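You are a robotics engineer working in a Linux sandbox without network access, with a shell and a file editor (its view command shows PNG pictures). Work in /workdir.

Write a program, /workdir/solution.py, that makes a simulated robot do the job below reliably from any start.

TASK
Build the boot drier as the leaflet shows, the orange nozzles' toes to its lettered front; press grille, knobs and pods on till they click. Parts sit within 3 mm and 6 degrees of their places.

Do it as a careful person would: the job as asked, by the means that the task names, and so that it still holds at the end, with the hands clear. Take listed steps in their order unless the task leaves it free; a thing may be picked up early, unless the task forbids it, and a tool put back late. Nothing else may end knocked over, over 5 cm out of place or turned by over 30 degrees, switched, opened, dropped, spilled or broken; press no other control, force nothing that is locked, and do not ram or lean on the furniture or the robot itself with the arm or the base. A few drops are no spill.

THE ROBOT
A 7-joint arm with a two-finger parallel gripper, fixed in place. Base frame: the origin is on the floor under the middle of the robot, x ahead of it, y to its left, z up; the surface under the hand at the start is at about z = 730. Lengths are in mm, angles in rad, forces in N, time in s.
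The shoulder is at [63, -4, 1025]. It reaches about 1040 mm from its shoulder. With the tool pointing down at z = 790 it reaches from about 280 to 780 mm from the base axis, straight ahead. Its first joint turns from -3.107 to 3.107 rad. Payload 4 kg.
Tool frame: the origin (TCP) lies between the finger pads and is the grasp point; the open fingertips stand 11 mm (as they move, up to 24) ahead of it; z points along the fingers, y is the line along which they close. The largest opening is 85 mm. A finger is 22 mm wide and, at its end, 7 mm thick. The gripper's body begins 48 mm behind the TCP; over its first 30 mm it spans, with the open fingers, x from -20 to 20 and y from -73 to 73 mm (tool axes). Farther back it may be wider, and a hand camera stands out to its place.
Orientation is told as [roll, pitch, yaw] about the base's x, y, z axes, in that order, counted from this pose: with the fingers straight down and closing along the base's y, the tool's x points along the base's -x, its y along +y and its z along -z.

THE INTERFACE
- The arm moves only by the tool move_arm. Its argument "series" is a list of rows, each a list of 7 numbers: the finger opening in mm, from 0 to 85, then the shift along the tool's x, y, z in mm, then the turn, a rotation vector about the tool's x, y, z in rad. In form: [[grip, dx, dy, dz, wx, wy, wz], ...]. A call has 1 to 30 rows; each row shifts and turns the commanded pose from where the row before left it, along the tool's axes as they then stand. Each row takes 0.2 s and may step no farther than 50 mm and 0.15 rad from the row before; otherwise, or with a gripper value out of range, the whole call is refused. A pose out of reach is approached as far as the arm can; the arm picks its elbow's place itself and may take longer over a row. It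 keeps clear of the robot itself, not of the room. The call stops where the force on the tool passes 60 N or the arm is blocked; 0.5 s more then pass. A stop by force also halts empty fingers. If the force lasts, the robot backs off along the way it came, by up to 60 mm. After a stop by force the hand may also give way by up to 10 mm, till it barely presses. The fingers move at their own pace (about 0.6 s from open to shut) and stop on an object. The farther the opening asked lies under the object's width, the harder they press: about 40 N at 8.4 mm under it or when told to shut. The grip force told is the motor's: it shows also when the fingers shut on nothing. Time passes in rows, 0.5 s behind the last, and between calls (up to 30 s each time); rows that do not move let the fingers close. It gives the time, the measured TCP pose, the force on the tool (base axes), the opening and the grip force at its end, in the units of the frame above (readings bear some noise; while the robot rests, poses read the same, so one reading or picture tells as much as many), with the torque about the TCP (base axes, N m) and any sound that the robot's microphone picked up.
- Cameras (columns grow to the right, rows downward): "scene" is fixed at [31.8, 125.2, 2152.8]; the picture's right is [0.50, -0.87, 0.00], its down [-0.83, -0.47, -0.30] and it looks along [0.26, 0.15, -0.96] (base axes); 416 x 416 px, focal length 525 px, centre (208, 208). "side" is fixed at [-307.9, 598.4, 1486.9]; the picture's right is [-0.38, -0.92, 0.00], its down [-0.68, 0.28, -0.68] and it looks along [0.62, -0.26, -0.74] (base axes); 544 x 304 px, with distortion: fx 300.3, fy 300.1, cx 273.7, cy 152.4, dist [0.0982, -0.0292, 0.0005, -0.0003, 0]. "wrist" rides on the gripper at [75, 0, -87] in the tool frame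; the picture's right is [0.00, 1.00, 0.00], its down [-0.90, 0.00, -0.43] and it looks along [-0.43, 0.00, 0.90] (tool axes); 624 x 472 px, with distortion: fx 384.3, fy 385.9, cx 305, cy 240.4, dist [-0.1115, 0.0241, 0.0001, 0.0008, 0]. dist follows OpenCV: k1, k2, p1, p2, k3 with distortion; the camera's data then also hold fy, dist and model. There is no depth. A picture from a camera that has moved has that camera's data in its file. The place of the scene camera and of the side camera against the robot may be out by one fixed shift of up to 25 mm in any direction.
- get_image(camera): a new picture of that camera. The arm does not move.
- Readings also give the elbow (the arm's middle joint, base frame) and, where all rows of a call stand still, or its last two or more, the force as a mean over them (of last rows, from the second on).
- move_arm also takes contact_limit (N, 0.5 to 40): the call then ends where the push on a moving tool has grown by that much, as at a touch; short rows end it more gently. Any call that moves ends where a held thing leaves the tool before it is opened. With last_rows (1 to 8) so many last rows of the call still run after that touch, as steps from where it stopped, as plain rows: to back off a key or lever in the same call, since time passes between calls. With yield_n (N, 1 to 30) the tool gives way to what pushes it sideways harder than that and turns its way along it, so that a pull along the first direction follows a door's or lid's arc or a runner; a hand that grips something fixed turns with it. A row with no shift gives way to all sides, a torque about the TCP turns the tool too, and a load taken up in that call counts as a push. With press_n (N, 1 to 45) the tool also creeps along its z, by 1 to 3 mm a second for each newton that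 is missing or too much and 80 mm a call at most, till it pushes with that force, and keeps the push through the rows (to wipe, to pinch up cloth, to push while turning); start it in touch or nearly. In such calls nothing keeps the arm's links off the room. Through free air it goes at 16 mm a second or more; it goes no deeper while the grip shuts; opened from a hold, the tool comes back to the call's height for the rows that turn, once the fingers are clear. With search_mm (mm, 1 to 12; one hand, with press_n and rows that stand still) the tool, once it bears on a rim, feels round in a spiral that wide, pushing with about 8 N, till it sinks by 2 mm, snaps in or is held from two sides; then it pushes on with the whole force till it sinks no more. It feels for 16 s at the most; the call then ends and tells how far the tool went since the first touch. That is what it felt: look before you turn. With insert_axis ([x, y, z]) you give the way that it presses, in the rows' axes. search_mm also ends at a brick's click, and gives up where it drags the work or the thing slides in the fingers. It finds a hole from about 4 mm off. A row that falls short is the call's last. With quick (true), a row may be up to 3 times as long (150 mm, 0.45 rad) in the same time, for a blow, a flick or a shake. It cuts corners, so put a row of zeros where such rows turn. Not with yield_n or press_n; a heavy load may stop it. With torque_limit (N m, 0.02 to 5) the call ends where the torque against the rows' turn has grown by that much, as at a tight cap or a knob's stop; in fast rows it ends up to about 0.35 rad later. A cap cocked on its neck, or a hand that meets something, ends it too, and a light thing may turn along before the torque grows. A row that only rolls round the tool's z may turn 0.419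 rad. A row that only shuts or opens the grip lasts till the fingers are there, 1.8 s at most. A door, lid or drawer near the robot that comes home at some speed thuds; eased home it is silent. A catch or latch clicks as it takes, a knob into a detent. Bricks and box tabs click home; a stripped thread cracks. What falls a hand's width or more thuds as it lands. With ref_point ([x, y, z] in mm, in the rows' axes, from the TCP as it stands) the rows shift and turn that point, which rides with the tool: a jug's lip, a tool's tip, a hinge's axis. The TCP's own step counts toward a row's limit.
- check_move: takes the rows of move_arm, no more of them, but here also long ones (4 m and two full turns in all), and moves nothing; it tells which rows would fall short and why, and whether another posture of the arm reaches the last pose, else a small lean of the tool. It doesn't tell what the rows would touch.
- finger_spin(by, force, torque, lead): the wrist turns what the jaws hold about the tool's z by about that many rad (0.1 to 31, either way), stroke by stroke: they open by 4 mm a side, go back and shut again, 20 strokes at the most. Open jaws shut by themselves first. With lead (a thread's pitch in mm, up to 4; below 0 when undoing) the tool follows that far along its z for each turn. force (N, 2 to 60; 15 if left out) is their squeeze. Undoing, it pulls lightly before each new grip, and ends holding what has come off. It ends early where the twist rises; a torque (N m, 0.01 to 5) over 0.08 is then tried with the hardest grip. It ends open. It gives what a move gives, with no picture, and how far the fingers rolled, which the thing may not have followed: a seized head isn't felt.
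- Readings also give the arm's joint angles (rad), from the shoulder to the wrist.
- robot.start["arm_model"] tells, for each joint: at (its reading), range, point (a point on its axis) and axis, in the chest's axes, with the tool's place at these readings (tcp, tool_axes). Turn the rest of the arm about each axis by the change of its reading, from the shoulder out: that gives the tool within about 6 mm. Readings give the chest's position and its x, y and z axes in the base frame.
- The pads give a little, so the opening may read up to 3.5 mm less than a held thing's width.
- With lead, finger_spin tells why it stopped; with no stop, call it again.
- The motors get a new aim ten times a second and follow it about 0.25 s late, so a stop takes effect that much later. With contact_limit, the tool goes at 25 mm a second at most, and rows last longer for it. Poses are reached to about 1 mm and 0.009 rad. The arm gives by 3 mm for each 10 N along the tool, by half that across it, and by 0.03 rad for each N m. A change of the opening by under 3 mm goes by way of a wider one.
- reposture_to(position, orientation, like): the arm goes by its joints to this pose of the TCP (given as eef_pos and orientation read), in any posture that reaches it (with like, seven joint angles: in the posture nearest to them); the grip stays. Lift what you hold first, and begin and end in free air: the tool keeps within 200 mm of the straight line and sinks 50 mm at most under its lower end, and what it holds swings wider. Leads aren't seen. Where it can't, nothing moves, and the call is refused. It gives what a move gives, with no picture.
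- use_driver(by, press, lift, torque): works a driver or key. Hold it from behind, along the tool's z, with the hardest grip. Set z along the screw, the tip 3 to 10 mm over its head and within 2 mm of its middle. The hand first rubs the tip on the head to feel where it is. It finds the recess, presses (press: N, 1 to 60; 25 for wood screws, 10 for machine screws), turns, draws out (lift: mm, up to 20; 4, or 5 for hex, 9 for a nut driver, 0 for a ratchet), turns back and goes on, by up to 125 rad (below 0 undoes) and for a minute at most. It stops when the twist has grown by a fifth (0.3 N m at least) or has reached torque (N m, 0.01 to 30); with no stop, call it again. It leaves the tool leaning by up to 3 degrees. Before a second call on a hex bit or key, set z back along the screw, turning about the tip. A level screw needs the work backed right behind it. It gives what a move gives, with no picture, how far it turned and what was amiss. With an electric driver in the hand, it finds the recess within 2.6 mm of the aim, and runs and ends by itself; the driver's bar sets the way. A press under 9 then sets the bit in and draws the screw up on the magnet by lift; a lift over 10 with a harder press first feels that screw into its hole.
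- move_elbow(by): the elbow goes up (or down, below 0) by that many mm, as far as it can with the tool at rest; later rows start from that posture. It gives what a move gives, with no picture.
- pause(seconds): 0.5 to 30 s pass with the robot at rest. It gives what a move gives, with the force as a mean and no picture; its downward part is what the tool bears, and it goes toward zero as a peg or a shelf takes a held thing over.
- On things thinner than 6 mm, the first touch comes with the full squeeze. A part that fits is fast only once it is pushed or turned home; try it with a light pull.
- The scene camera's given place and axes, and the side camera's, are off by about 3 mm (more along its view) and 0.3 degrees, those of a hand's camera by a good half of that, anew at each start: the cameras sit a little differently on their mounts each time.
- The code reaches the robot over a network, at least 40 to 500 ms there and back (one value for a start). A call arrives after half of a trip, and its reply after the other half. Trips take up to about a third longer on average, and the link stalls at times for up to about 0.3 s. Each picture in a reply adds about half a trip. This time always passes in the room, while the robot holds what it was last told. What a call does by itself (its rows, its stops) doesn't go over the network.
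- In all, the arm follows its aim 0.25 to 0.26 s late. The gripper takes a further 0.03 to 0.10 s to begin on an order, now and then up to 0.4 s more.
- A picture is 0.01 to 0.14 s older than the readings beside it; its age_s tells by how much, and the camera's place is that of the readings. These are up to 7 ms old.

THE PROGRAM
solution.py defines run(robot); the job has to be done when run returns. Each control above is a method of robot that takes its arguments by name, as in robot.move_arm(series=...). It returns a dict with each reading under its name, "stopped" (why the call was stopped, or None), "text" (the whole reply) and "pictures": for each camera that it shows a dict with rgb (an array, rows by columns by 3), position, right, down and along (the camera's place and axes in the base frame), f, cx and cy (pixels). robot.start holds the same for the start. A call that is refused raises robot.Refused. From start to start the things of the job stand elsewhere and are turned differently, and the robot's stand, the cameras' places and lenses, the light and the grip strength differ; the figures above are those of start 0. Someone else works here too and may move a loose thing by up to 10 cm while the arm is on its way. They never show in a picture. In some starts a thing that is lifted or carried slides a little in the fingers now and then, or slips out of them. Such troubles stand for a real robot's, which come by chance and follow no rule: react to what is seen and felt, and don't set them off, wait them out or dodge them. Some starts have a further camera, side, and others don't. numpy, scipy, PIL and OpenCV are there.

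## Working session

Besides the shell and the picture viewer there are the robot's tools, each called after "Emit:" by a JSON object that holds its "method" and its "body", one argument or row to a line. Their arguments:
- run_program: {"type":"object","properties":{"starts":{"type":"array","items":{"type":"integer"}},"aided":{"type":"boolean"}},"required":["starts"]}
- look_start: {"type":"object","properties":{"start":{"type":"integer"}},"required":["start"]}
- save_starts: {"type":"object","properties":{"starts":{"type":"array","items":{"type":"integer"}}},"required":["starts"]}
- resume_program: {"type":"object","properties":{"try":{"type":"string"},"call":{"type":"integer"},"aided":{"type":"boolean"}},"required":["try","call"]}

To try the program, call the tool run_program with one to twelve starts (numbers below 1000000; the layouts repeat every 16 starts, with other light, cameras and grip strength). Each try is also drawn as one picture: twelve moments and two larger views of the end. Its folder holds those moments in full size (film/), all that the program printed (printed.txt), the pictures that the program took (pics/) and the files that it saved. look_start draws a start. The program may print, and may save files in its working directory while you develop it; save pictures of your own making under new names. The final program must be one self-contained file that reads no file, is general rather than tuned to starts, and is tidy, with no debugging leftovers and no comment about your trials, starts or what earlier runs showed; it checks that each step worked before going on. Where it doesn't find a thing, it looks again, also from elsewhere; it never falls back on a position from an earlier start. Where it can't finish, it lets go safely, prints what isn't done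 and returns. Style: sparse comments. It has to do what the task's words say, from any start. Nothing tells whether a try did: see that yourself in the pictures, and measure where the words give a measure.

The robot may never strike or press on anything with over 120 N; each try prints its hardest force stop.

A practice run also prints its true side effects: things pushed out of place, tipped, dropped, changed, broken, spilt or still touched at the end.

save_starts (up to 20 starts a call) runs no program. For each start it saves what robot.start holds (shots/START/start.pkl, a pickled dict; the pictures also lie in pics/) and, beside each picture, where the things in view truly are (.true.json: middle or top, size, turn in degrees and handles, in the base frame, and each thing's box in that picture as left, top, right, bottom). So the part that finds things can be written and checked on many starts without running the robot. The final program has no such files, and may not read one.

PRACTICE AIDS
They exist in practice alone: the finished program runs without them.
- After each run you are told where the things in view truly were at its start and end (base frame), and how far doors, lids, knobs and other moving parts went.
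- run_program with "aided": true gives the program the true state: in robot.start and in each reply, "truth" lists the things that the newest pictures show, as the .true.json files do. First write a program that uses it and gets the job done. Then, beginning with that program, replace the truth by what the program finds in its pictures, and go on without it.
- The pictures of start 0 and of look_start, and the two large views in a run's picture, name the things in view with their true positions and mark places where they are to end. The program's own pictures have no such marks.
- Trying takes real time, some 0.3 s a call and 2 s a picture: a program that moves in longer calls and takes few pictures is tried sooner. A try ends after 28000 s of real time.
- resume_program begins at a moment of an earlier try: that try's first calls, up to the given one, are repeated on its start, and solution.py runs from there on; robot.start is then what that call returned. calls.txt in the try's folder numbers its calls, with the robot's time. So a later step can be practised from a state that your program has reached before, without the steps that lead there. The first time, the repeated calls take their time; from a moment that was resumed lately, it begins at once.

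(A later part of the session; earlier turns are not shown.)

Emit:
{"method": "run_program", "body": {
  "starts": [60,61,62,63,64,65,66,67,68,69,70,71]
}}

```text
start 60: the program ran to its end; ended at 1088 s after 600 calls; force stops 0; side effects: none; picture: runs/034_start60/film.png
truly, at the start (base frame, mm): black riser pipe middle [633.0, 335.0, 789.0], turned 146.0 degrees; drip cup middle [353.0, 39.0, 750.0], turned 3.0 degrees; black riser pipe middle [611.0, 479.0, 789.0], turned -90.0 degrees; drip cup middle [378.0, 253.0, 750.0], turned 93.0 degrees; grey extension pipe middle [611.0, 409.0, 779.0], turned -90.0 degrees; boot nozzle middle [477.0, 482.0, 775.0], turned -90.0 degrees; cone nozzle middle [524.0, 405.0, 783.0], turned -90.0 degrees; black riser pipe middle [628.0, -157.0, 789.0], turned -165.0 degrees; drip cup middle [305.0, -189.0, 750.0], turned -114.0 degrees; black riser pipe middle [584.0, -256.0, 789.0], turned 88.0 degrees; drip cup middle [493.0, -288.0, 750.0], turned -80.0 degrees; grey extension pipe middle [341.0, -35.0, 779.0], turned -59.0 degrees; boot nozzle middle [465.0, -386.0, 763.0], turned -62.0 degrees; cone nozzle middle [524.0, -215.0, 783.0], turned -90.0 degrees; air filter middle [416.0, 329.0, 751.0], turned 135.0 degrees; scent pod middle [348.0, 114.0, 758.0], turned -176.0 degrees
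truly, at the end (base frame, mm): black riser pipe middle [598.0, 165.0, 844.0], turned -94.0 degrees; drip cup middle [598.0, 165.0, 831.0], turned -139.0 degrees; black riser pipe middle [505.0, -39.0, 844.0], turned -67.0 degrees; drip cup middle [598.0, 26.0, 831.0], turned -110.0 degrees; grey extension pipe middle [598.0, 26.0, 909.0], turned 83.0 degrees; boot nozzle middle [586.0, 166.0, 960.0], turned -90.0 degrees; cone nozzle middle [506.0, -40.0, 913.0], turned 23.0 degrees; black riser pipe middle [598.0, 26.0, 844.0], turned 52.0 degrees; drip cup middle [505.0, 230.0, 831.0], turned -152.0 degrees; black riser pipe middle [505.0, 230.0, 844.0], turned -55.0 degrees; drip cup middle [506.0, -40.0, 831.0], turned 93.0 degrees; grey extension pipe middle [598.0, 165.0, 909.0], turned 151.0 degrees; boot nozzle middle [586.0, 26.0, 960.0], turned -90.0 degrees; cone nozzle middle [505.0, 229.0, 913.0], turned 128.0 degrees; air filter middle [550.0, 95.0, 806.0], turned 150.0 degrees; scent pod middle [605.0, 240.0, 813.0], turned 119.0 degrees
[106] left pod: the fingers missed the pod
[600] The boot drier is built.
calls 600 sim 1088 cpu 51

start 61: the program ran to its end; ended at 663 s after 368 calls; force stops 0; side effects: airer pod0 is still touched; picture: runs/034_start61/film.png
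truly, at the start (base frame, mm): black riser pipe middle [310.0, 613.0, 789.0], turned 60.0 degrees; drip cup middle [180.0, 427.0, 750.0], turned -141.0 degrees; black riser pipe middle [199.0, 735.0, 789.0], turned -45.0 degrees; drip cup middle [18.0, 548.0, 750.0], turned -45.0 degrees; grey extension pipe middle [257.0, 407.0, 779.0], turned -140.0 degrees; boot nozzle middle [103.0, 642.0, 775.0], turned -45.0 degrees; cone nozzle middle [190.0, 622.0, 783.0], turned -45.0 degrees; black riser pipe middle [467.0, 65.0, 789.0], turned 131.0 degrees; drip cup middle [550.0, 216.0, 750.0], turned -154.0 degrees; black riser pipe middle [820.0, 235.0, 777.0], turned -28.0 degrees; drip cup middle [544.0, 38.0, 750.0], turned 81.0 degrees; grey extension pipe middle [646.0, 93.0, 779.0], turned -38.0 degrees; boot nozzle middle [732.0, 153.0, 775.0], turned 144.0 degrees; cone nozzle middle [688.0, 214.0, 783.0], turned 33.0 degrees; air filter middle [219.0, 524.0, 751.0], turned -163.0 degrees; scent pod middle [275.0, 576.0, 758.0], turned 124.0 degrees
truly, at the end (base frame, mm): black riser pipe middle [310.0, 613.0, 789.0], turned 60.0 degrees; drip cup middle [180.0, 427.0, 750.0], turned -141.0 degrees; black riser pipe middle [199.0, 735.0, 789.0], turned -45.0 degrees; drip cup middle [18.0, 548.0, 750.0], turned -45.0 degrees; grey extension pipe middle [257.0, 407.0, 779.0], turned -140.0 degrees; boot nozzle middle [103.0, 642.0, 775.0], turned -45.0 degrees; cone nozzle middle [190.0, 622.0, 783.0], turned -45.0 degrees; black riser pipe middle [467.0, 65.0, 789.0], turned 131.0 degrees; drip cup middle [550.0, 216.0, 750.0], turned -154.0 degrees; black riser pipe middle [820.0, 235.0, 777.0], turned -28.0 degrees; drip cup middle [544.0, 38.0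, 750.0], turned 81.0 degrees; grey extension pipe middle [646.0, 93.0, 779.0], turned -38.0 degrees; boot nozzle middle [732.0, 153.0, 775.0], turned 144.0 degrees; cone nozzle middle [688.0, 214.0, 783.0], turned 33.0 degrees; air filter middle [428.0, 421.0, 806.0], turned -80.0 degrees; scent pod middle [119.0, 522.0, 759.0], turned 109.0 degrees
[162] left pod: the pod sits badly in the fingers
[171] left pod: something is in the way
[181] left pod: something is in the way
[190] left pod: something is in the way
[199] left pod: something is in the way
[208] left pod: something is in the way
[217] left pod: something is in the way
[226] left pod: something is in the way
[236] left pod: something is in the way
[246] left pod: something is in the way
[255] left pod: something is in the way
[265] left pod: something is in the way
[274] left pod: something is in the way
[283] left pod: something is in the way
[292] left pod: something is in the way
[301] left pod: something is in the way
[310] left pod: something is in the way
[320] left pod: something is in the way
[329] left pod: something is in the way
[340] left pod: something is in the way
[340] Stopped: too many setbacks
[350] withdrawing: something is in the way
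[359] withdrawing: something is in the way
[368] withdrawing: something is in the way
[368] Not done: left pod, right pod, grille, rear left riser, rear right riser, front left riser, front right riser, rear left cup, rear right cup, front left cup, front right cup, left extension, right extension, left cone, right cone, left boot, right boot.
calls 368 sim 662 cpu 46

start 62: the program ran to its end; ended at 889 s after 569 calls; force stops 0; side effects: none; picture: runs/034_start62/film.png
truly, at the start (base frame, mm): black riser pipe middle [611.0, 239.0, 789.0], turned -90.0 degrees; drip cup middle [340.0, 50.0, 750.0], turned -1.0 degrees; black riser pipe middle [611.0, 379.0, 789.0], turned -90.0 degrees; drip cup middle [325.0, 127.0, 750.0], turned 94.0 degrees; grey extension pipe middle [611.0, 309.0, 779.0], turned -90.0 degrees; boot nozzle middle [477.0, 382.0, 775.0], turned -90.0 degrees; cone nozzle middle [524.0, 305.0, 783.0], turned -90.0 degrees; black riser pipe middle [422.0, -31.0, 789.0], turned -109.0 degrees; drip cup middle [382.0, -166.0, 750.0], turned 28.0 degrees; black riser pipe middle [394.0, -482.0, 777.0], turned -167.0 degrees; drip cup middle [309.0, -476.0, 738.0], turned -90.0 degrees; grey extension pipe middle [464.0, -314.0, 779.0], turned 116.0 degrees; boot nozzle middle [573.0, -469.0, 763.0], turned 106.0 degrees; cone nozzle middle [547.0, -322.0, 783.0], turned 63.0 degrees; air filter middle [425.0, 171.0, 751.0], turned 77.0 degrees; scent pod middle [542.0, 252.0, 758.0], turned -163.0 degrees
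truly, at the end (base frame, mm): black riser pipe middle [598.0, -74.0, 844.0], turned 69.0 degrees; drip cup middle [599.0, 65.0, 831.0], turned -158.0 degrees; black riser pipe middle [505.0, 130.0, 844.0], turned 52.0 degrees; drip cup middle [505.0, 131.0, 831.0], turned -4.0 degrees; grey extension pipe middle [598.0, 65.0, 909.0], turned 82.0 degrees; boot nozzle middle [586.0, 65.0, 960.0], turned -90.0 degrees; cone nozzle middle [506.0, 130.0, 913.0], turned 68.0 degrees; black riser pipe middle [598.0, 65.0, 844.0], turned 124.0 degrees; drip cup middle [598.0, -73.0, 831.0], turned -142.0 degrees; black riser pipe middle [505.0, -139.0, 844.0], turned 36.0 degrees; drip cup middle [506.0, -139.0, 831.0], turned 112.0 degrees; grey extension pipe middle [599.0, -74.0, 909.0], turned 18.0 degrees; boot nozzle middle [587.0, -74.0, 960.0], turned -90.0 degrees; cone nozzle middle [505.0, -139.0, 913.0], turned -125.0 degrees; air filter middle [550.0, -4.0, 806.0], turned 160.0 degrees; scent pod middle [605.0, 140.0, 813.0], turned -13.0 degrees
[569] The boot drier is built.
calls 569 sim 888 cpu 46

start 63: the program ran to its end; ended at 1159 s after 709 calls; force stops 0; side effects: none; picture: runs/034_start63/film.png
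truly, at the start (base frame, mm): black riser pipe middle [585.0, 319.0, 789.0], turned -134.0 degrees; drip cup middle [304.0, 57.0, 750.0], turned 136.0 degrees; black riser pipe middle [561.0, 479.0, 789.0], turned -90.0 degrees; drip cup middle [300.0, 475.0, 750.0], turned -90.0 degrees; grey extension pipe middle [561.0, 409.0, 779.0], turned -90.0 degrees; boot nozzle middle [427.0, 482.0, 775.0], turned -90.0 degrees; cone nozzle middle [477.0, 307.0, 783.0], turned 89.0 degrees; black riser pipe middle [691.0, -252.0, 748.0], turned 93.0 degrees; drip cup middle [278.0, -101.0, 750.0], turned -119.0 degrees; black riser pipe middle [529.0, -370.0, 777.0], turned 97.0 degrees; drip cup middle [328.0, -300.0, 750.0], turned 96.0 degrees; grey extension pipe middle [645.0, -171.0, 767.0], turned -86.0 degrees; boot nozzle middle [450.0, -371.0, 763.0], turned 168.0 degrees; cone nozzle middle [474.0, -215.0, 783.0], turned -90.0 degrees; air filter middle [285.0, 210.0, 751.0], turned -22.0 degrees; scent pod middle [352.0, 313.0, 758.0], turned 91.0 degrees
truly, at the end (base frame, mm): black riser pipe middle [548.0, 165.0, 844.0], turned -13.0 degrees; drip cup middle [549.0, 164.0, 831.0], turned 9.0 degrees; black riser pipe middle [549.0, 25.0, 844.0], turned 53.0 degrees; drip cup middle [455.0, 231.0, 831.0], turned 83.0 degrees; grey extension pipe middle [549.0, 25.0, 909.0], turned 68.0 degrees; boot nozzle middle [536.0, 165.0, 960.0], turned -90.0 degrees; cone nozzle middle [456.0, 230.0, 913.0], turned -69.0 degrees; black riser pipe middle [455.0, -40.0, 844.0], turned -98.0 degrees; drip cup middle [548.0, 26.0, 831.0], turned 23.0 degrees; black riser pipe middle [456.0, 230.0, 844.0], turned -30.0 degrees; drip cup middle [456.0, -39.0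, 831.0], turned -106.0 degrees; grey extension pipe middle [548.0, 165.0, 909.0], turned 154.0 degrees; boot nozzle middle [537.0, 26.0, 960.0], turned -90.0 degrees; cone nozzle middle [456.0, -40.0, 913.0], turned 97.0 degrees; air filter middle [501.0, 95.0, 806.0], turned -82.0 degrees; scent pod middle [555.0, 240.0, 813.0], turned -13.0 degrees
[709] The boot drier is built.
calls 709 sim 1159 cpu 82

start 64: the program ran to its end; ended at 1494 s after 945 calls; force stops 0; side effects: none; picture: runs/034_start64/film.png
truly, at the start (base frame, mm): black riser pipe middle [256.0, 576.0, 789.0], turned 63.0 degrees; drip cup middle [117.0, 449.0, 750.0], turned -45.0 degrees; black riser pipe middle [202.0, 408.0, 789.0], turned -126.0 degrees; drip cup middle [18.0, 548.0, 750.0], turned -45.0 degrees; grey extension pipe middle [249.0, 686.0, 779.0], turned -45.0 degrees; boot nozzle middle [103.0, 642.0, 775.0], turned -45.0 degrees; cone nozzle middle [190.0, 622.0, 783.0], turned -45.0 degrees; black riser pipe middle [663.0, 304.0, 789.0], turned -65.0 degrees; drip cup middle [403.0, 110.0, 750.0], turned -11.0 degrees; black riser pipe middle [762.0, 298.0, 777.0], turned -171.0 degrees; drip cup middle [532.0, 62.0, 750.0], turned -115.0 degrees; grey extension pipe middle [370.0, 291.0, 779.0], turned -100.0 degrees; boot nozzle middle [650.0, 96.0, 775.0], turned -45.0 degrees; cone nozzle middle [629.0, 183.0, 783.0], turned -45.0 degrees; air filter middle [175.0, 513.0, 751.0], turned -45.0 degrees; scent pod middle [260.0, 348.0, 758.0], turned -124.0 degrees
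truly, at the end (base frame, mm): black riser pipe middle [511.0, 405.0, 844.0], turned -122.0 degrees; drip cup middle [511.0, 406.0, 831.0], turned 112.0 degrees; black riser pipe middle [413.0, 504.0, 844.0], turned 106.0 degrees; drip cup middle [492.0, 294.0, 831.0], turned 83.0 degrees; grey extension pipe middle [511.0, 405.0, 909.0], turned 157.0 degrees; boot nozzle middle [502.0, 397.0, 960.0], turned -45.0 degrees; cone nozzle middle [491.0, 294.0, 913.0], turned 67.0 degrees; black riser pipe middle [301.0, 485.0, 844.0], turned 138.0 degrees; drip cup middle [413.0, 504.0, 831.0], turned 12.0 degrees; black riser pipe middle [492.0, 294.0, 844.0], turned -59.0 degrees; drip cup middle [301.0, 485.0, 831.0], turned 112.0 degrees; grey extension pipe middle [413.0, 504.0, 909.0], turned 119.0 degrees; boot nozzle middle [404.0, 495.0, 960.0], turned -46.0 degrees; cone nozzle middle [301.0, 485.0, 913.0], turned 172.0 degrees; air filter middle [428.0, 421.0, 806.0], turned 30.0 degrees; scent pod middle [364.0, 562.0, 813.0], turned 101.0 degrees
[36] blue knob: the fingers met something on the way to the blue knob
[97] red knob: stopped in row 15: the arm was blocked (arm near the robot's body); the commanded pose is now the measured one
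[135] red knob: stopped in row 6: the arm was blocked (arm near the robot's body); the commanded pose is now the measured one
[174] red knob: stopped in row 21: the arm was blocked (arm near the robot's body); the commanded pose is now the measured one
[212] red knob: stopped in row 14: the arm was blocked (arm near the robot's body); the commanded pose is now the measured one
[255] red knob: stopped in row 20: the arm was blocked (arm near the robot's body); the commanded pose is now the measured one
[290] red knob: stopped in row 16: the arm was blocked (arm near the robot's body); the commanded pose is now the measured one
[326] red knob: stopped in row 27: the arm was blocked (arm near the robot's body); the commanded pose is now the measured one
[361] red knob: stopped in row 27: the arm was blocked (arm near the robot's body); the commanded pose is now the measured one
[483] right pod: it slipped out of the fingers
[945] The boot drier is built.
calls 945 sim 1494 cpu 89

start 65: the program ran to its end; ended at 977 s after 603 calls; force stops 0; side effects: none; picture: runs/034_start65/film.png
truly, at the start (base frame, mm): black riser pipe middle [199.0, 661.0, 789.0], turned 50.0 degrees; drip cup middle [97.0, 455.0, 750.0], turned -63.0 degrees; black riser pipe middle [129.0, 806.0, 789.0], turned -45.0 degrees; drip cup middle [-53.0, 619.0, 750.0], turned -45.0 degrees; grey extension pipe middle [178.0, 757.0, 779.0], turned -45.0 degrees; boot nozzle middle [32.0, 713.0, 775.0], turned -45.0 degrees; cone nozzle middle [120.0, 692.0, 783.0], turned -45.0 degrees; black riser pipe middle [334.0, 308.0, 789.0], turned 133.0 degrees; drip cup middle [402.0, 134.0, 750.0], turned 64.0 degrees; black riser pipe middle [751.0, 315.0, 777.0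], turned -180.0 degrees; drip cup middle [569.0, 26.0, 738.0], turned 178.0 degrees; grey extension pipe middle [607.0, 327.0, 779.0], turned 0.0 degrees; boot nozzle middle [582.0, 148.0, 775.0], turned 47.0 degrees; cone nozzle middle [494.0, 296.0, 783.0], turned -35.0 degrees; air filter middle [10.0, 471.0, 747.0], turned -23.0 degrees; scent pod middle [194.0, 445.0, 758.0], turned -40.0 degrees
truly, at the end (base frame, mm): black riser pipe middle [440.0, 476.0, 844.0], turned -123.0 degrees; drip cup middle [342.0, 575.0, 831.0], turned 89.0 degrees; black riser pipe middle [230.0, 555.0, 844.0], turned -158.0 degrees; drip cup middle [229.0, 556.0, 831.0], turned 128.0 degrees; grey extension pipe middle [441.0, 477.0, 909.0], turned 53.0 degrees; boot nozzle middle [332.0, 566.0, 960.0], turned -45.0 degrees; cone nozzle middle [420.0, 365.0, 913.0], turned 67.0 degrees; black riser pipe middle [341.0, 575.0, 844.0], turned -56.0 degrees; drip cup middle [440.0, 477.0, 831.0], turned -49.0 degrees; black riser pipe middle [421.0, 365.0, 844.0], turned -68.0 degrees; drip cup middle [421.0, 364.0, 831.0], turned -23.0 degrees; grey extension pipe middle [341.0, 575.0, 909.0], turned 3.0 degrees; boot nozzle middle [432.0, 468.0, 960.0], turned -46.0 degrees; cone nozzle middle [230.0, 555.0, 913.0], turned -148.0 degrees; air filter middle [357.0, 492.0, 806.0], turned -174.0 degrees; scent pod middle [293.0, 633.0, 813.0], turned -161.0 degrees
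[408] left extension: the extension is not where it was
[603] The boot drier is built.
calls 603 sim 977 cpu 54

start 66: the program ran to its end; ended at 1035 s after 562 calls; force stops 0; side effects: none; picture: runs/034_start66/film.png
truly, at the start (base frame, mm): black riser pipe middle [290.0, 573.0, 789.0], turned -40.0 degrees; drip cup middle [176.0, 342.0, 750.0], turned 161.0 degrees; black riser pipe middle [235.0, 700.0, 789.0], turned -45.0 degrees; drip cup middle [53.0, 513.0, 750.0], turned -45.0 degrees; grey extension pipe middle [276.0, 390.0, 779.0], turned 138.0 degrees; boot nozzle middle [138.0, 607.0, 775.0], turned -45.0 degrees; cone nozzle middle [226.0, 586.0, 783.0], turned -45.0 degrees; black riser pipe middle [530.0, 86.0, 789.0], turned 115.0 degrees; drip cup middle [648.0, -95.0, 738.0], turned 127.0 degrees; black riser pipe middle [504.0, 6.0, 789.0], turned -170.0 degrees; drip cup middle [561.0, 164.0, 750.0], turned -140.0 degrees; grey extension pipe middle [452.0, 100.0, 779.0], turned 98.0 degrees; boot nozzle middle [714.0, 160.0, 775.0], turned -49.0 degrees; cone nozzle middle [634.0, 203.0, 783.0], turned -173.0 degrees; air filter middle [266.0, 305.0, 751.0], turned 106.0 degrees; scent pod middle [146.0, 407.0, 758.0], turned 136.0 degrees
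truly, at the end (base frame, mm): black riser pipe middle [448.0, 469.0, 844.0], turned 148.0 degrees; drip cup middle [546.0, 370.0, 831.0], turned -28.0 degrees; black riser pipe middle [527.0, 259.0, 844.0], turned 8.0 degrees; drip cup middle [336.0, 450.0, 831.0], turned 127.0 degrees; grey extension pipe middle [448.0, 468.0, 909.0], turned -125.0 degrees; boot nozzle middle [537.0, 361.0, 960.0], turned -45.0 degrees; cone nozzle middle [528.0, 259.0, 913.0], turned 68.0 degrees; black riser pipe middle [546.0, 369.0, 844.0], turned -28.0 degrees; drip cup middle [527.0, 259.0, 831.0], turned -60.0 degrees; black riser pipe middle [336.0, 449.0, 844.0], turned -72.0 degrees; drip cup middle [448.0, 468.0, 831.0], turned -177.0 degrees; grey extension pipe middle [546.0, 369.0, 909.0], turned -45.0 degrees; boot nozzle middle [440.0, 459.0, 960.0], turned -45.0 degrees; cone nozzle middle [336.0, 449.0, 913.0], turned 60.0 degrees; air filter middle [463.0, 385.0, 806.0], turned 144.0 degrees; scent pod middle [605.0, 322.0, 813.0], turned -58.0 degrees
[562] The boot drier is built.
calls 562 sim 1035 cpu 46

start 67: the program ran to its end; ended at 1081 s after 642 calls; force stops 0; side effects: none; picture: runs/034_start67/film.png
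truly, at the start (base frame, mm): black riser pipe middle [590.0, 242.0, 789.0], turned -22.0 degrees; drip cup middle [350.0, 235.0, 750.0], turned -90.0 degrees; black riser pipe middle [611.0, 379.0, 789.0], turned -90.0 degrees; drip cup middle [350.0, 375.0, 750.0], turned -90.0 degrees; grey extension pipe middle [405.0, 75.0, 779.0], turned 110.0 degrees; boot nozzle middle [477.0, 381.0, 775.0], turned -90.0 degrees; cone nozzle middle [524.0, 305.0, 783.0], turned -90.0 degrees; black riser pipe middle [655.0, -266.0, 789.0], turned -122.0 degrees; drip cup middle [323.0, -17.0, 750.0], turned 93.0 degrees; black riser pipe middle [308.0, -313.0, 789.0], turned -103.0 degrees; drip cup middle [350.0, -385.0, 750.0], turned -90.0 degrees; grey extension pipe middle [722.0, -372.0, 749.0], turned 93.0 degrees; boot nozzle middle [493.0, -460.0, 763.0], turned 145.0 degrees; cone nozzle middle [533.0, -310.0, 783.0], turned -33.0 degrees; air filter middle [337.0, 61.0, 751.0], turned -4.0 degrees; scent pod middle [289.0, 92.0, 746.0], turned -131.0 degrees
truly, at the end (base frame, mm): black riser pipe middle [598.0, 65.0, 844.0], turned -150.0 degrees; drip cup middle [598.0, -74.0, 831.0], turned 52.0 degrees; black riser pipe middle [506.0, 130.0, 844.0], turned 67.0 degrees; drip cup middle [505.0, -139.0, 831.0], turned 37.0 degrees; grey extension pipe middle [597.0, 65.0, 909.0], turned -78.0 degrees; boot nozzle middle [585.0, 65.0, 960.0], turned -90.0 degrees; cone nozzle middle [506.0, -139.0, 913.0], turned 22.0 degrees; black riser pipe middle [598.0, -75.0, 844.0], turned -99.0 degrees; drip cup middle [597.0, 64.0, 831.0], turned -20.0 degrees; black riser pipe middle [505.0, -139.0, 844.0], turned 131.0 degrees; drip cup middle [506.0, 129.0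, 831.0], turned 143.0 degrees; grey extension pipe middle [598.0, -74.0, 909.0], turned -82.0 degrees; boot nozzle middle [585.0, -73.0, 960.0], turned -90.0 degrees; cone nozzle middle [505.0, 129.0, 913.0], turned -175.0 degrees; air filter middle [551.0, -5.0, 806.0], turned -27.0 degrees; scent pod middle [605.0, 140.0, 813.0], turned 88.0 degrees
[642] The boot drier is built.
calls 642 sim 1081 cpu 67

start 68: the program ran to its end; ended at 1170 s after 733 calls; force stops 0; side effects: none; picture: runs/034_start68/film.png
truly, at the start (base frame, mm): black riser pipe middle [334.0, 672.0, 789.0], turned -45.0 degrees; drip cup middle [230.0, 450.0, 750.0], turned -144.0 degrees; black riser pipe middle [235.0, 771.0, 789.0], turned -45.0 degrees; drip cup middle [53.0, 583.0, 750.0], turned -45.0 degrees; grey extension pipe middle [284.0, 721.0, 779.0], turned -45.0 degrees; boot nozzle middle [138.0, 678.0, 775.0], turned -45.0 degrees; cone nozzle middle [226.0, 657.0, 783.0], turned -45.0 degrees; black riser pipe middle [531.0, 148.0, 789.0], turned 138.0 degrees; drip cup middle [444.0, 263.0, 750.0], turned 41.0 degrees; black riser pipe middle [558.0, 224.0, 789.0], turned 161.0 degrees; drip cup middle [559.0, 73.0, 750.0], turned 77.0 degrees; grey extension pipe middle [670.0, 202.0, 779.0], turned -64.0 degrees; boot nozzle middle [685.0, 131.0, 775.0], turned -45.0 degrees; cone nozzle middle [622.0, 260.0, 783.0], turned 162.0 degrees; air filter middle [337.0, 379.0, 751.0], turned 22.0 degrees; scent pod middle [168.0, 419.0, 758.0], turned -162.0 degrees
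truly, at the end (base frame, mm): black riser pipe middle [546.0, 441.0, 844.0], turned 30.0 degrees; drip cup middle [546.0, 441.0, 831.0], turned 28.0 degrees; black riser pipe middle [527.0, 329.0, 844.0], turned -5.0 degrees; drip cup middle [527.0, 329.0, 831.0], turned 82.0 degrees; grey extension pipe middle [547.0, 441.0, 909.0], turned -140.0 degrees; boot nozzle middle [440.0, 531.0, 960.0], turned -45.0 degrees; cone nozzle middle [527.0, 330.0, 913.0], turned 59.0 degrees; black riser pipe middle [336.0, 520.0, 844.0], turned 10.0 degrees; drip cup middle [448.0, 540.0, 831.0], turned 78.0 degrees; black riser pipe middle [448.0, 540.0, 844.0], turned -4.0 degrees; drip cup middle [335.0, 520.0, 831.0], turned -66.0 degrees; grey extension pipe middle [448.0, 540.0, 909.0], turned 108.0 degrees; boot nozzle middle [538.0, 433.0, 960.0], turned -45.0 degrees; cone nozzle middle [336.0, 520.0, 913.0], turned 22.0 degrees; air filter middle [463.0, 457.0, 806.0], turned 120.0 degrees; scent pod middle [400.0, 598.0, 813.0], turned -162.0 degrees
[400] left extension: it slipped out of the fingers
[490] right extension: it slipped out of the fingers
[492] right extension: stopped in row 3: the held thing left the tool; the commanded pose is now the measured one
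[733] The boot drier is built.
calls 733 sim 1170 cpu 105

start 69: the program ran to its end; ended at 1119 s after 614 calls; force stops 0; side effects: none; picture: runs/034_start69/film.png
truly, at the start (base frame, mm): black riser pipe middle [542.0, 184.0, 789.0], turned 167.0 degrees; drip cup middle [254.0, 164.0, 750.0], turned 143.0 degrees; black riser pipe middle [561.0, 329.0, 789.0], turned -90.0 degrees; drip cup middle [269.0, 23.0, 750.0], turned -62.0 degrees; grey extension pipe middle [561.0, 259.0, 779.0], turned -90.0 degrees; boot nozzle middle [427.0, 332.0, 775.0], turned -90.0 degrees; cone nozzle middle [474.0, 255.0, 783.0], turned -90.0 degrees; black riser pipe middle [575.0, -415.0, 789.0], turned -76.0 degrees; drip cup middle [373.0, -531.0, 738.0], turned 150.0 degrees; black riser pipe middle [549.0, -522.0, 777.0], turned -68.0 degrees; drip cup middle [335.0, -224.0, 750.0], turned -104.0 degrees; grey extension pipe middle [344.0, -365.0, 779.0], turned -126.0 degrees; boot nozzle middle [468.0, -448.0, 775.0], turned 163.0 degrees; cone nozzle middle [474.0, -365.0, 783.0], turned -90.0 degrees; air filter middle [360.0, 76.0, 751.0], turned 89.0 degrees; scent pod middle [450.0, 193.0, 758.0], turned 103.0 degrees
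truly, at the end (base frame, mm): black riser pipe middle [548.0, 15.0, 844.0], turned -36.0 degrees; drip cup middle [455.0, 79.0, 831.0], turned 34.0 degrees; black riser pipe middle [455.0, 80.0, 844.0], turned 57.0 degrees; drip cup middle [547.0, -125.0, 831.0], turned 51.0 degrees; grey extension pipe middle [548.0, 15.0, 909.0], turned 22.0 degrees; boot nozzle middle [535.0, 15.0, 960.0], turned -90.0 degrees; cone nozzle middle [456.0, -190.0, 913.0], turned 22.0 degrees; black riser pipe middle [548.0, -125.0, 844.0], turned 171.0 degrees; drip cup middle [456.0, -190.0, 831.0], turned -67.0 degrees; black riser pipe middle [456.0, -190.0, 844.0], turned 90.0 degrees; drip cup middle [549.0, 14.0, 831.0], turned 83.0 degrees; grey extension pipe middle [547.0, -124.0, 909.0], turned 136.0 degrees; boot nozzle middle [535.0, -124.0, 960.0], turned -90.0 degrees; cone nozzle middle [455.0, 79.0, 913.0], turned 127.0 degrees; air filter middle [500.0, -54.0, 806.0], turned 172.0 degrees; scent pod middle [555.0, 90.0, 813.0], turned -99.0 degrees
[614] The boot drier is built.
calls 614 sim 1118 cpu 53

start 70: the program ran to its end; ended at 835 s after 559 calls; force stops 0; side effects: none; picture: runs/034_start70/film.png
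truly, at the start (base frame, mm): black riser pipe middle [334.0, 601.0, 789.0], turned -45.0 degrees; drip cup middle [188.0, 412.0, 750.0], turned -158.0 degrees; black riser pipe middle [235.0, 700.0, 789.0], turned -45.0 degrees; drip cup middle [53.0, 513.0, 750.0], turned -45.0 degrees; grey extension pipe middle [266.0, 527.0, 779.0], turned 37.0 degrees; boot nozzle middle [138.0, 607.0, 775.0], turned -45.0 degrees; cone nozzle middle [226.0, 586.0, 783.0], turned -45.0 degrees; black riser pipe middle [757.0, 137.0, 789.0], turned -21.0 degrees; drip cup middle [337.0, 212.0, 750.0], turned -164.0 degrees; black riser pipe middle [503.0, 100.0, 789.0], turned -57.0 degrees; drip cup middle [561.0, 62.0, 750.0], turned 140.0 degrees; grey extension pipe middle [846.0, 107.0, 767.0], turned -6.0 degrees; boot nozzle middle [747.0, 27.0, 763.0], turned -124.0 degrees; cone nozzle middle [689.0, 111.0, 783.0], turned -94.0 degrees; air filter middle [231.0, 477.0, 751.0], turned 83.0 degrees; scent pod middle [252.0, 360.0, 758.0], turned 50.0 degrees
truly, at the end (base frame, mm): black riser pipe middle [448.0, 469.0, 844.0], turned 112.0 degrees; drip cup middle [548.0, 370.0, 831.0], turned 14.0 degrees; black riser pipe middle [527.0, 258.0, 844.0], turned 23.0 degrees; drip cup middle [527.0, 258.0, 831.0], turned 83.0 degrees; grey extension pipe middle [448.0, 469.0, 909.0], turned 179.0 degrees; boot nozzle middle [439.0, 461.0, 960.0], turned -45.0 degrees; cone nozzle middle [336.0, 448.0, 913.0], turned 112.0 degrees; black riser pipe middle [336.0, 449.0, 844.0], turned -179.0 degrees; drip cup middle [448.0, 470.0, 831.0], turned -156.0 degrees; black riser pipe middle [547.0, 370.0, 844.0], turned -154.0 degrees; drip cup middle [337.0, 448.0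, 831.0], turned 13.0 degrees; grey extension pipe middle [547.0, 370.0, 909.0], turned 144.0 degrees; boot nozzle middle [538.0, 361.0, 960.0], turned -45.0 degrees; cone nozzle middle [528.0, 259.0, 913.0], turned 78.0 degrees; air filter middle [463.0, 386.0, 806.0], turned 68.0 degrees; scent pod middle [399.0, 527.0, 813.0], turned -33.0 degrees
[559] The boot drier is built.
calls 559 sim 835 cpu 45

start 71: the program ran to its end; ended at 965 s after 607 calls; force stops 0; side effects: none; picture: runs/034_start71/film.png
truly, at the start (base frame, mm): black riser pipe middle [204.0, 443.0, 789.0], turned 120.0 degrees; drip cup middle [264.0, 368.0, 750.0], turned -140.0 degrees; black riser pipe middle [301.0, 650.0, 789.0], turned 34.0 degrees; drip cup middle [53.0, 583.0, 750.0], turned -45.0 degrees; grey extension pipe middle [284.0, 721.0, 779.0], turned -45.0 degrees; boot nozzle middle [138.0, 678.0, 775.0], turned -45.0 degrees; cone nozzle middle [226.0, 657.0, 783.0], turned -45.0 degrees; black riser pipe middle [472.0, 158.0, 789.0], turned -128.0 degrees; drip cup middle [357.0, 285.0, 750.0], turned 11.0 degrees; black riser pipe middle [826.0, 154.0, 777.0], turned -42.0 degrees; drip cup middle [570.0, 154.0, 750.0], turned -51.0 degrees; grey extension pipe middle [851.0, 317.0, 749.0], turned -45.0 degrees; boot nozzle middle [740.0, 80.0, 763.0], turned -89.0 degrees; cone nozzle middle [646.0, 219.0, 783.0], turned 120.0 degrees; air filter middle [199.0, 523.0, 751.0], turned 138.0 degrees; scent pod middle [275.0, 607.0, 758.0], turned -45.0 degrees
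truly, at the end (base frame, mm): black riser pipe middle [546.0, 441.0, 844.0], turned -68.0 degrees; drip cup middle [546.0, 441.0, 831.0], turned 33.0 degrees; black riser pipe middle [448.0, 540.0, 844.0], turned -139.0 degrees; drip cup middle [526.0, 330.0, 831.0], turned 82.0 degrees; grey extension pipe middle [448.0, 539.0, 909.0], turned -173.0 degrees; boot nozzle middle [440.0, 531.0, 960.0], turned -45.0 degrees; cone nozzle middle [526.0, 330.0, 913.0], turned 83.0 degrees; black riser pipe middle [336.0, 520.0, 844.0], turned 89.0 degrees; drip cup middle [448.0, 540.0, 831.0], turned 169.0 degrees; black riser pipe middle [527.0, 329.0, 844.0], turned 55.0 degrees; drip cup middle [336.0, 521.0, 831.0], turned 151.0 degrees; grey extension pipe middle [546.0, 441.0, 909.0], turned -96.0 degrees; boot nozzle middle [537.0, 432.0, 960.0], turned -45.0 degrees; cone nozzle middle [336.0, 520.0, 913.0], turned -22.0 degrees; scent pod middle [605.0, 392.0, 813.0], turned 22.0 degrees; heat knob middle [388.0, 449.0, 806.0], turned 5.0 degrees
[607] The boot drier is built.
calls 607 sim 965 cpu 66
```

```bash
cd /workdir; wc -l src/*; ls dev
```

```text
  245 src/p1_shapes.py
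  293 src/p2_vision.py
  393 src/p3_find.py
  203 src/p4_move.py
  344 src/p5_plan.py
  456 src/p6_job.py
 1934 total
base0.pkl
bases.pkl
build.py
carries0.pkl
carries1.pkl
carry0.py
carry1.py
data.py
dbg.py
ed.py
fin.py
final_032.py
found16.pkl
found17.pkl
found18.pkl
found19.pkl
found20.pkl
found21.pkl
found22.pkl
found23.pkl
found24.pkl
found25.pkl
found26.pkl
found27.pkl
found28.pkl
found29.pkl
found30.pkl
found31.pkl
gold.pkl
gold.py
h.py
lib0.py
mkres.py
mkw.py
nominal.py
o1.txt
o2.txt
old_survey.py
seq.py
sheet.py
sheet2.py
sim.py
sim_out.txt
sol.py
t1.py
t10.py
t11.py
t12.py
t13.py
t14.py
t15.py
t16.py
t17.py
t18.py
t19.py
t2.py
t20.py
t21.py
t22.py
t23.py
t24.py
t25.py
t26.py
t27.py
t28.py
t29.py
t3.py
t30.py
t31.py
t32.py
t33.py
t34.py
t35.py
t4.py
t40.py
t41.py
t42.py
t43.py
t44.py
t45.py
t46.py
t5.py
t50.py
t51.py
t52.py
t53.py
t54.py
t55.py
t56.py
t6.py
t60.py
t61.py
t62.py
t63.py
t64.py
t65.py
t66.py
t67.py
t68.py
t69.py
t7.py
t70.py
t8.py
t9.py
vis0.py
worlds.pkl
x_drop.py
x_exp.py
x_probe.py
x_res.py
x_servo.py
```

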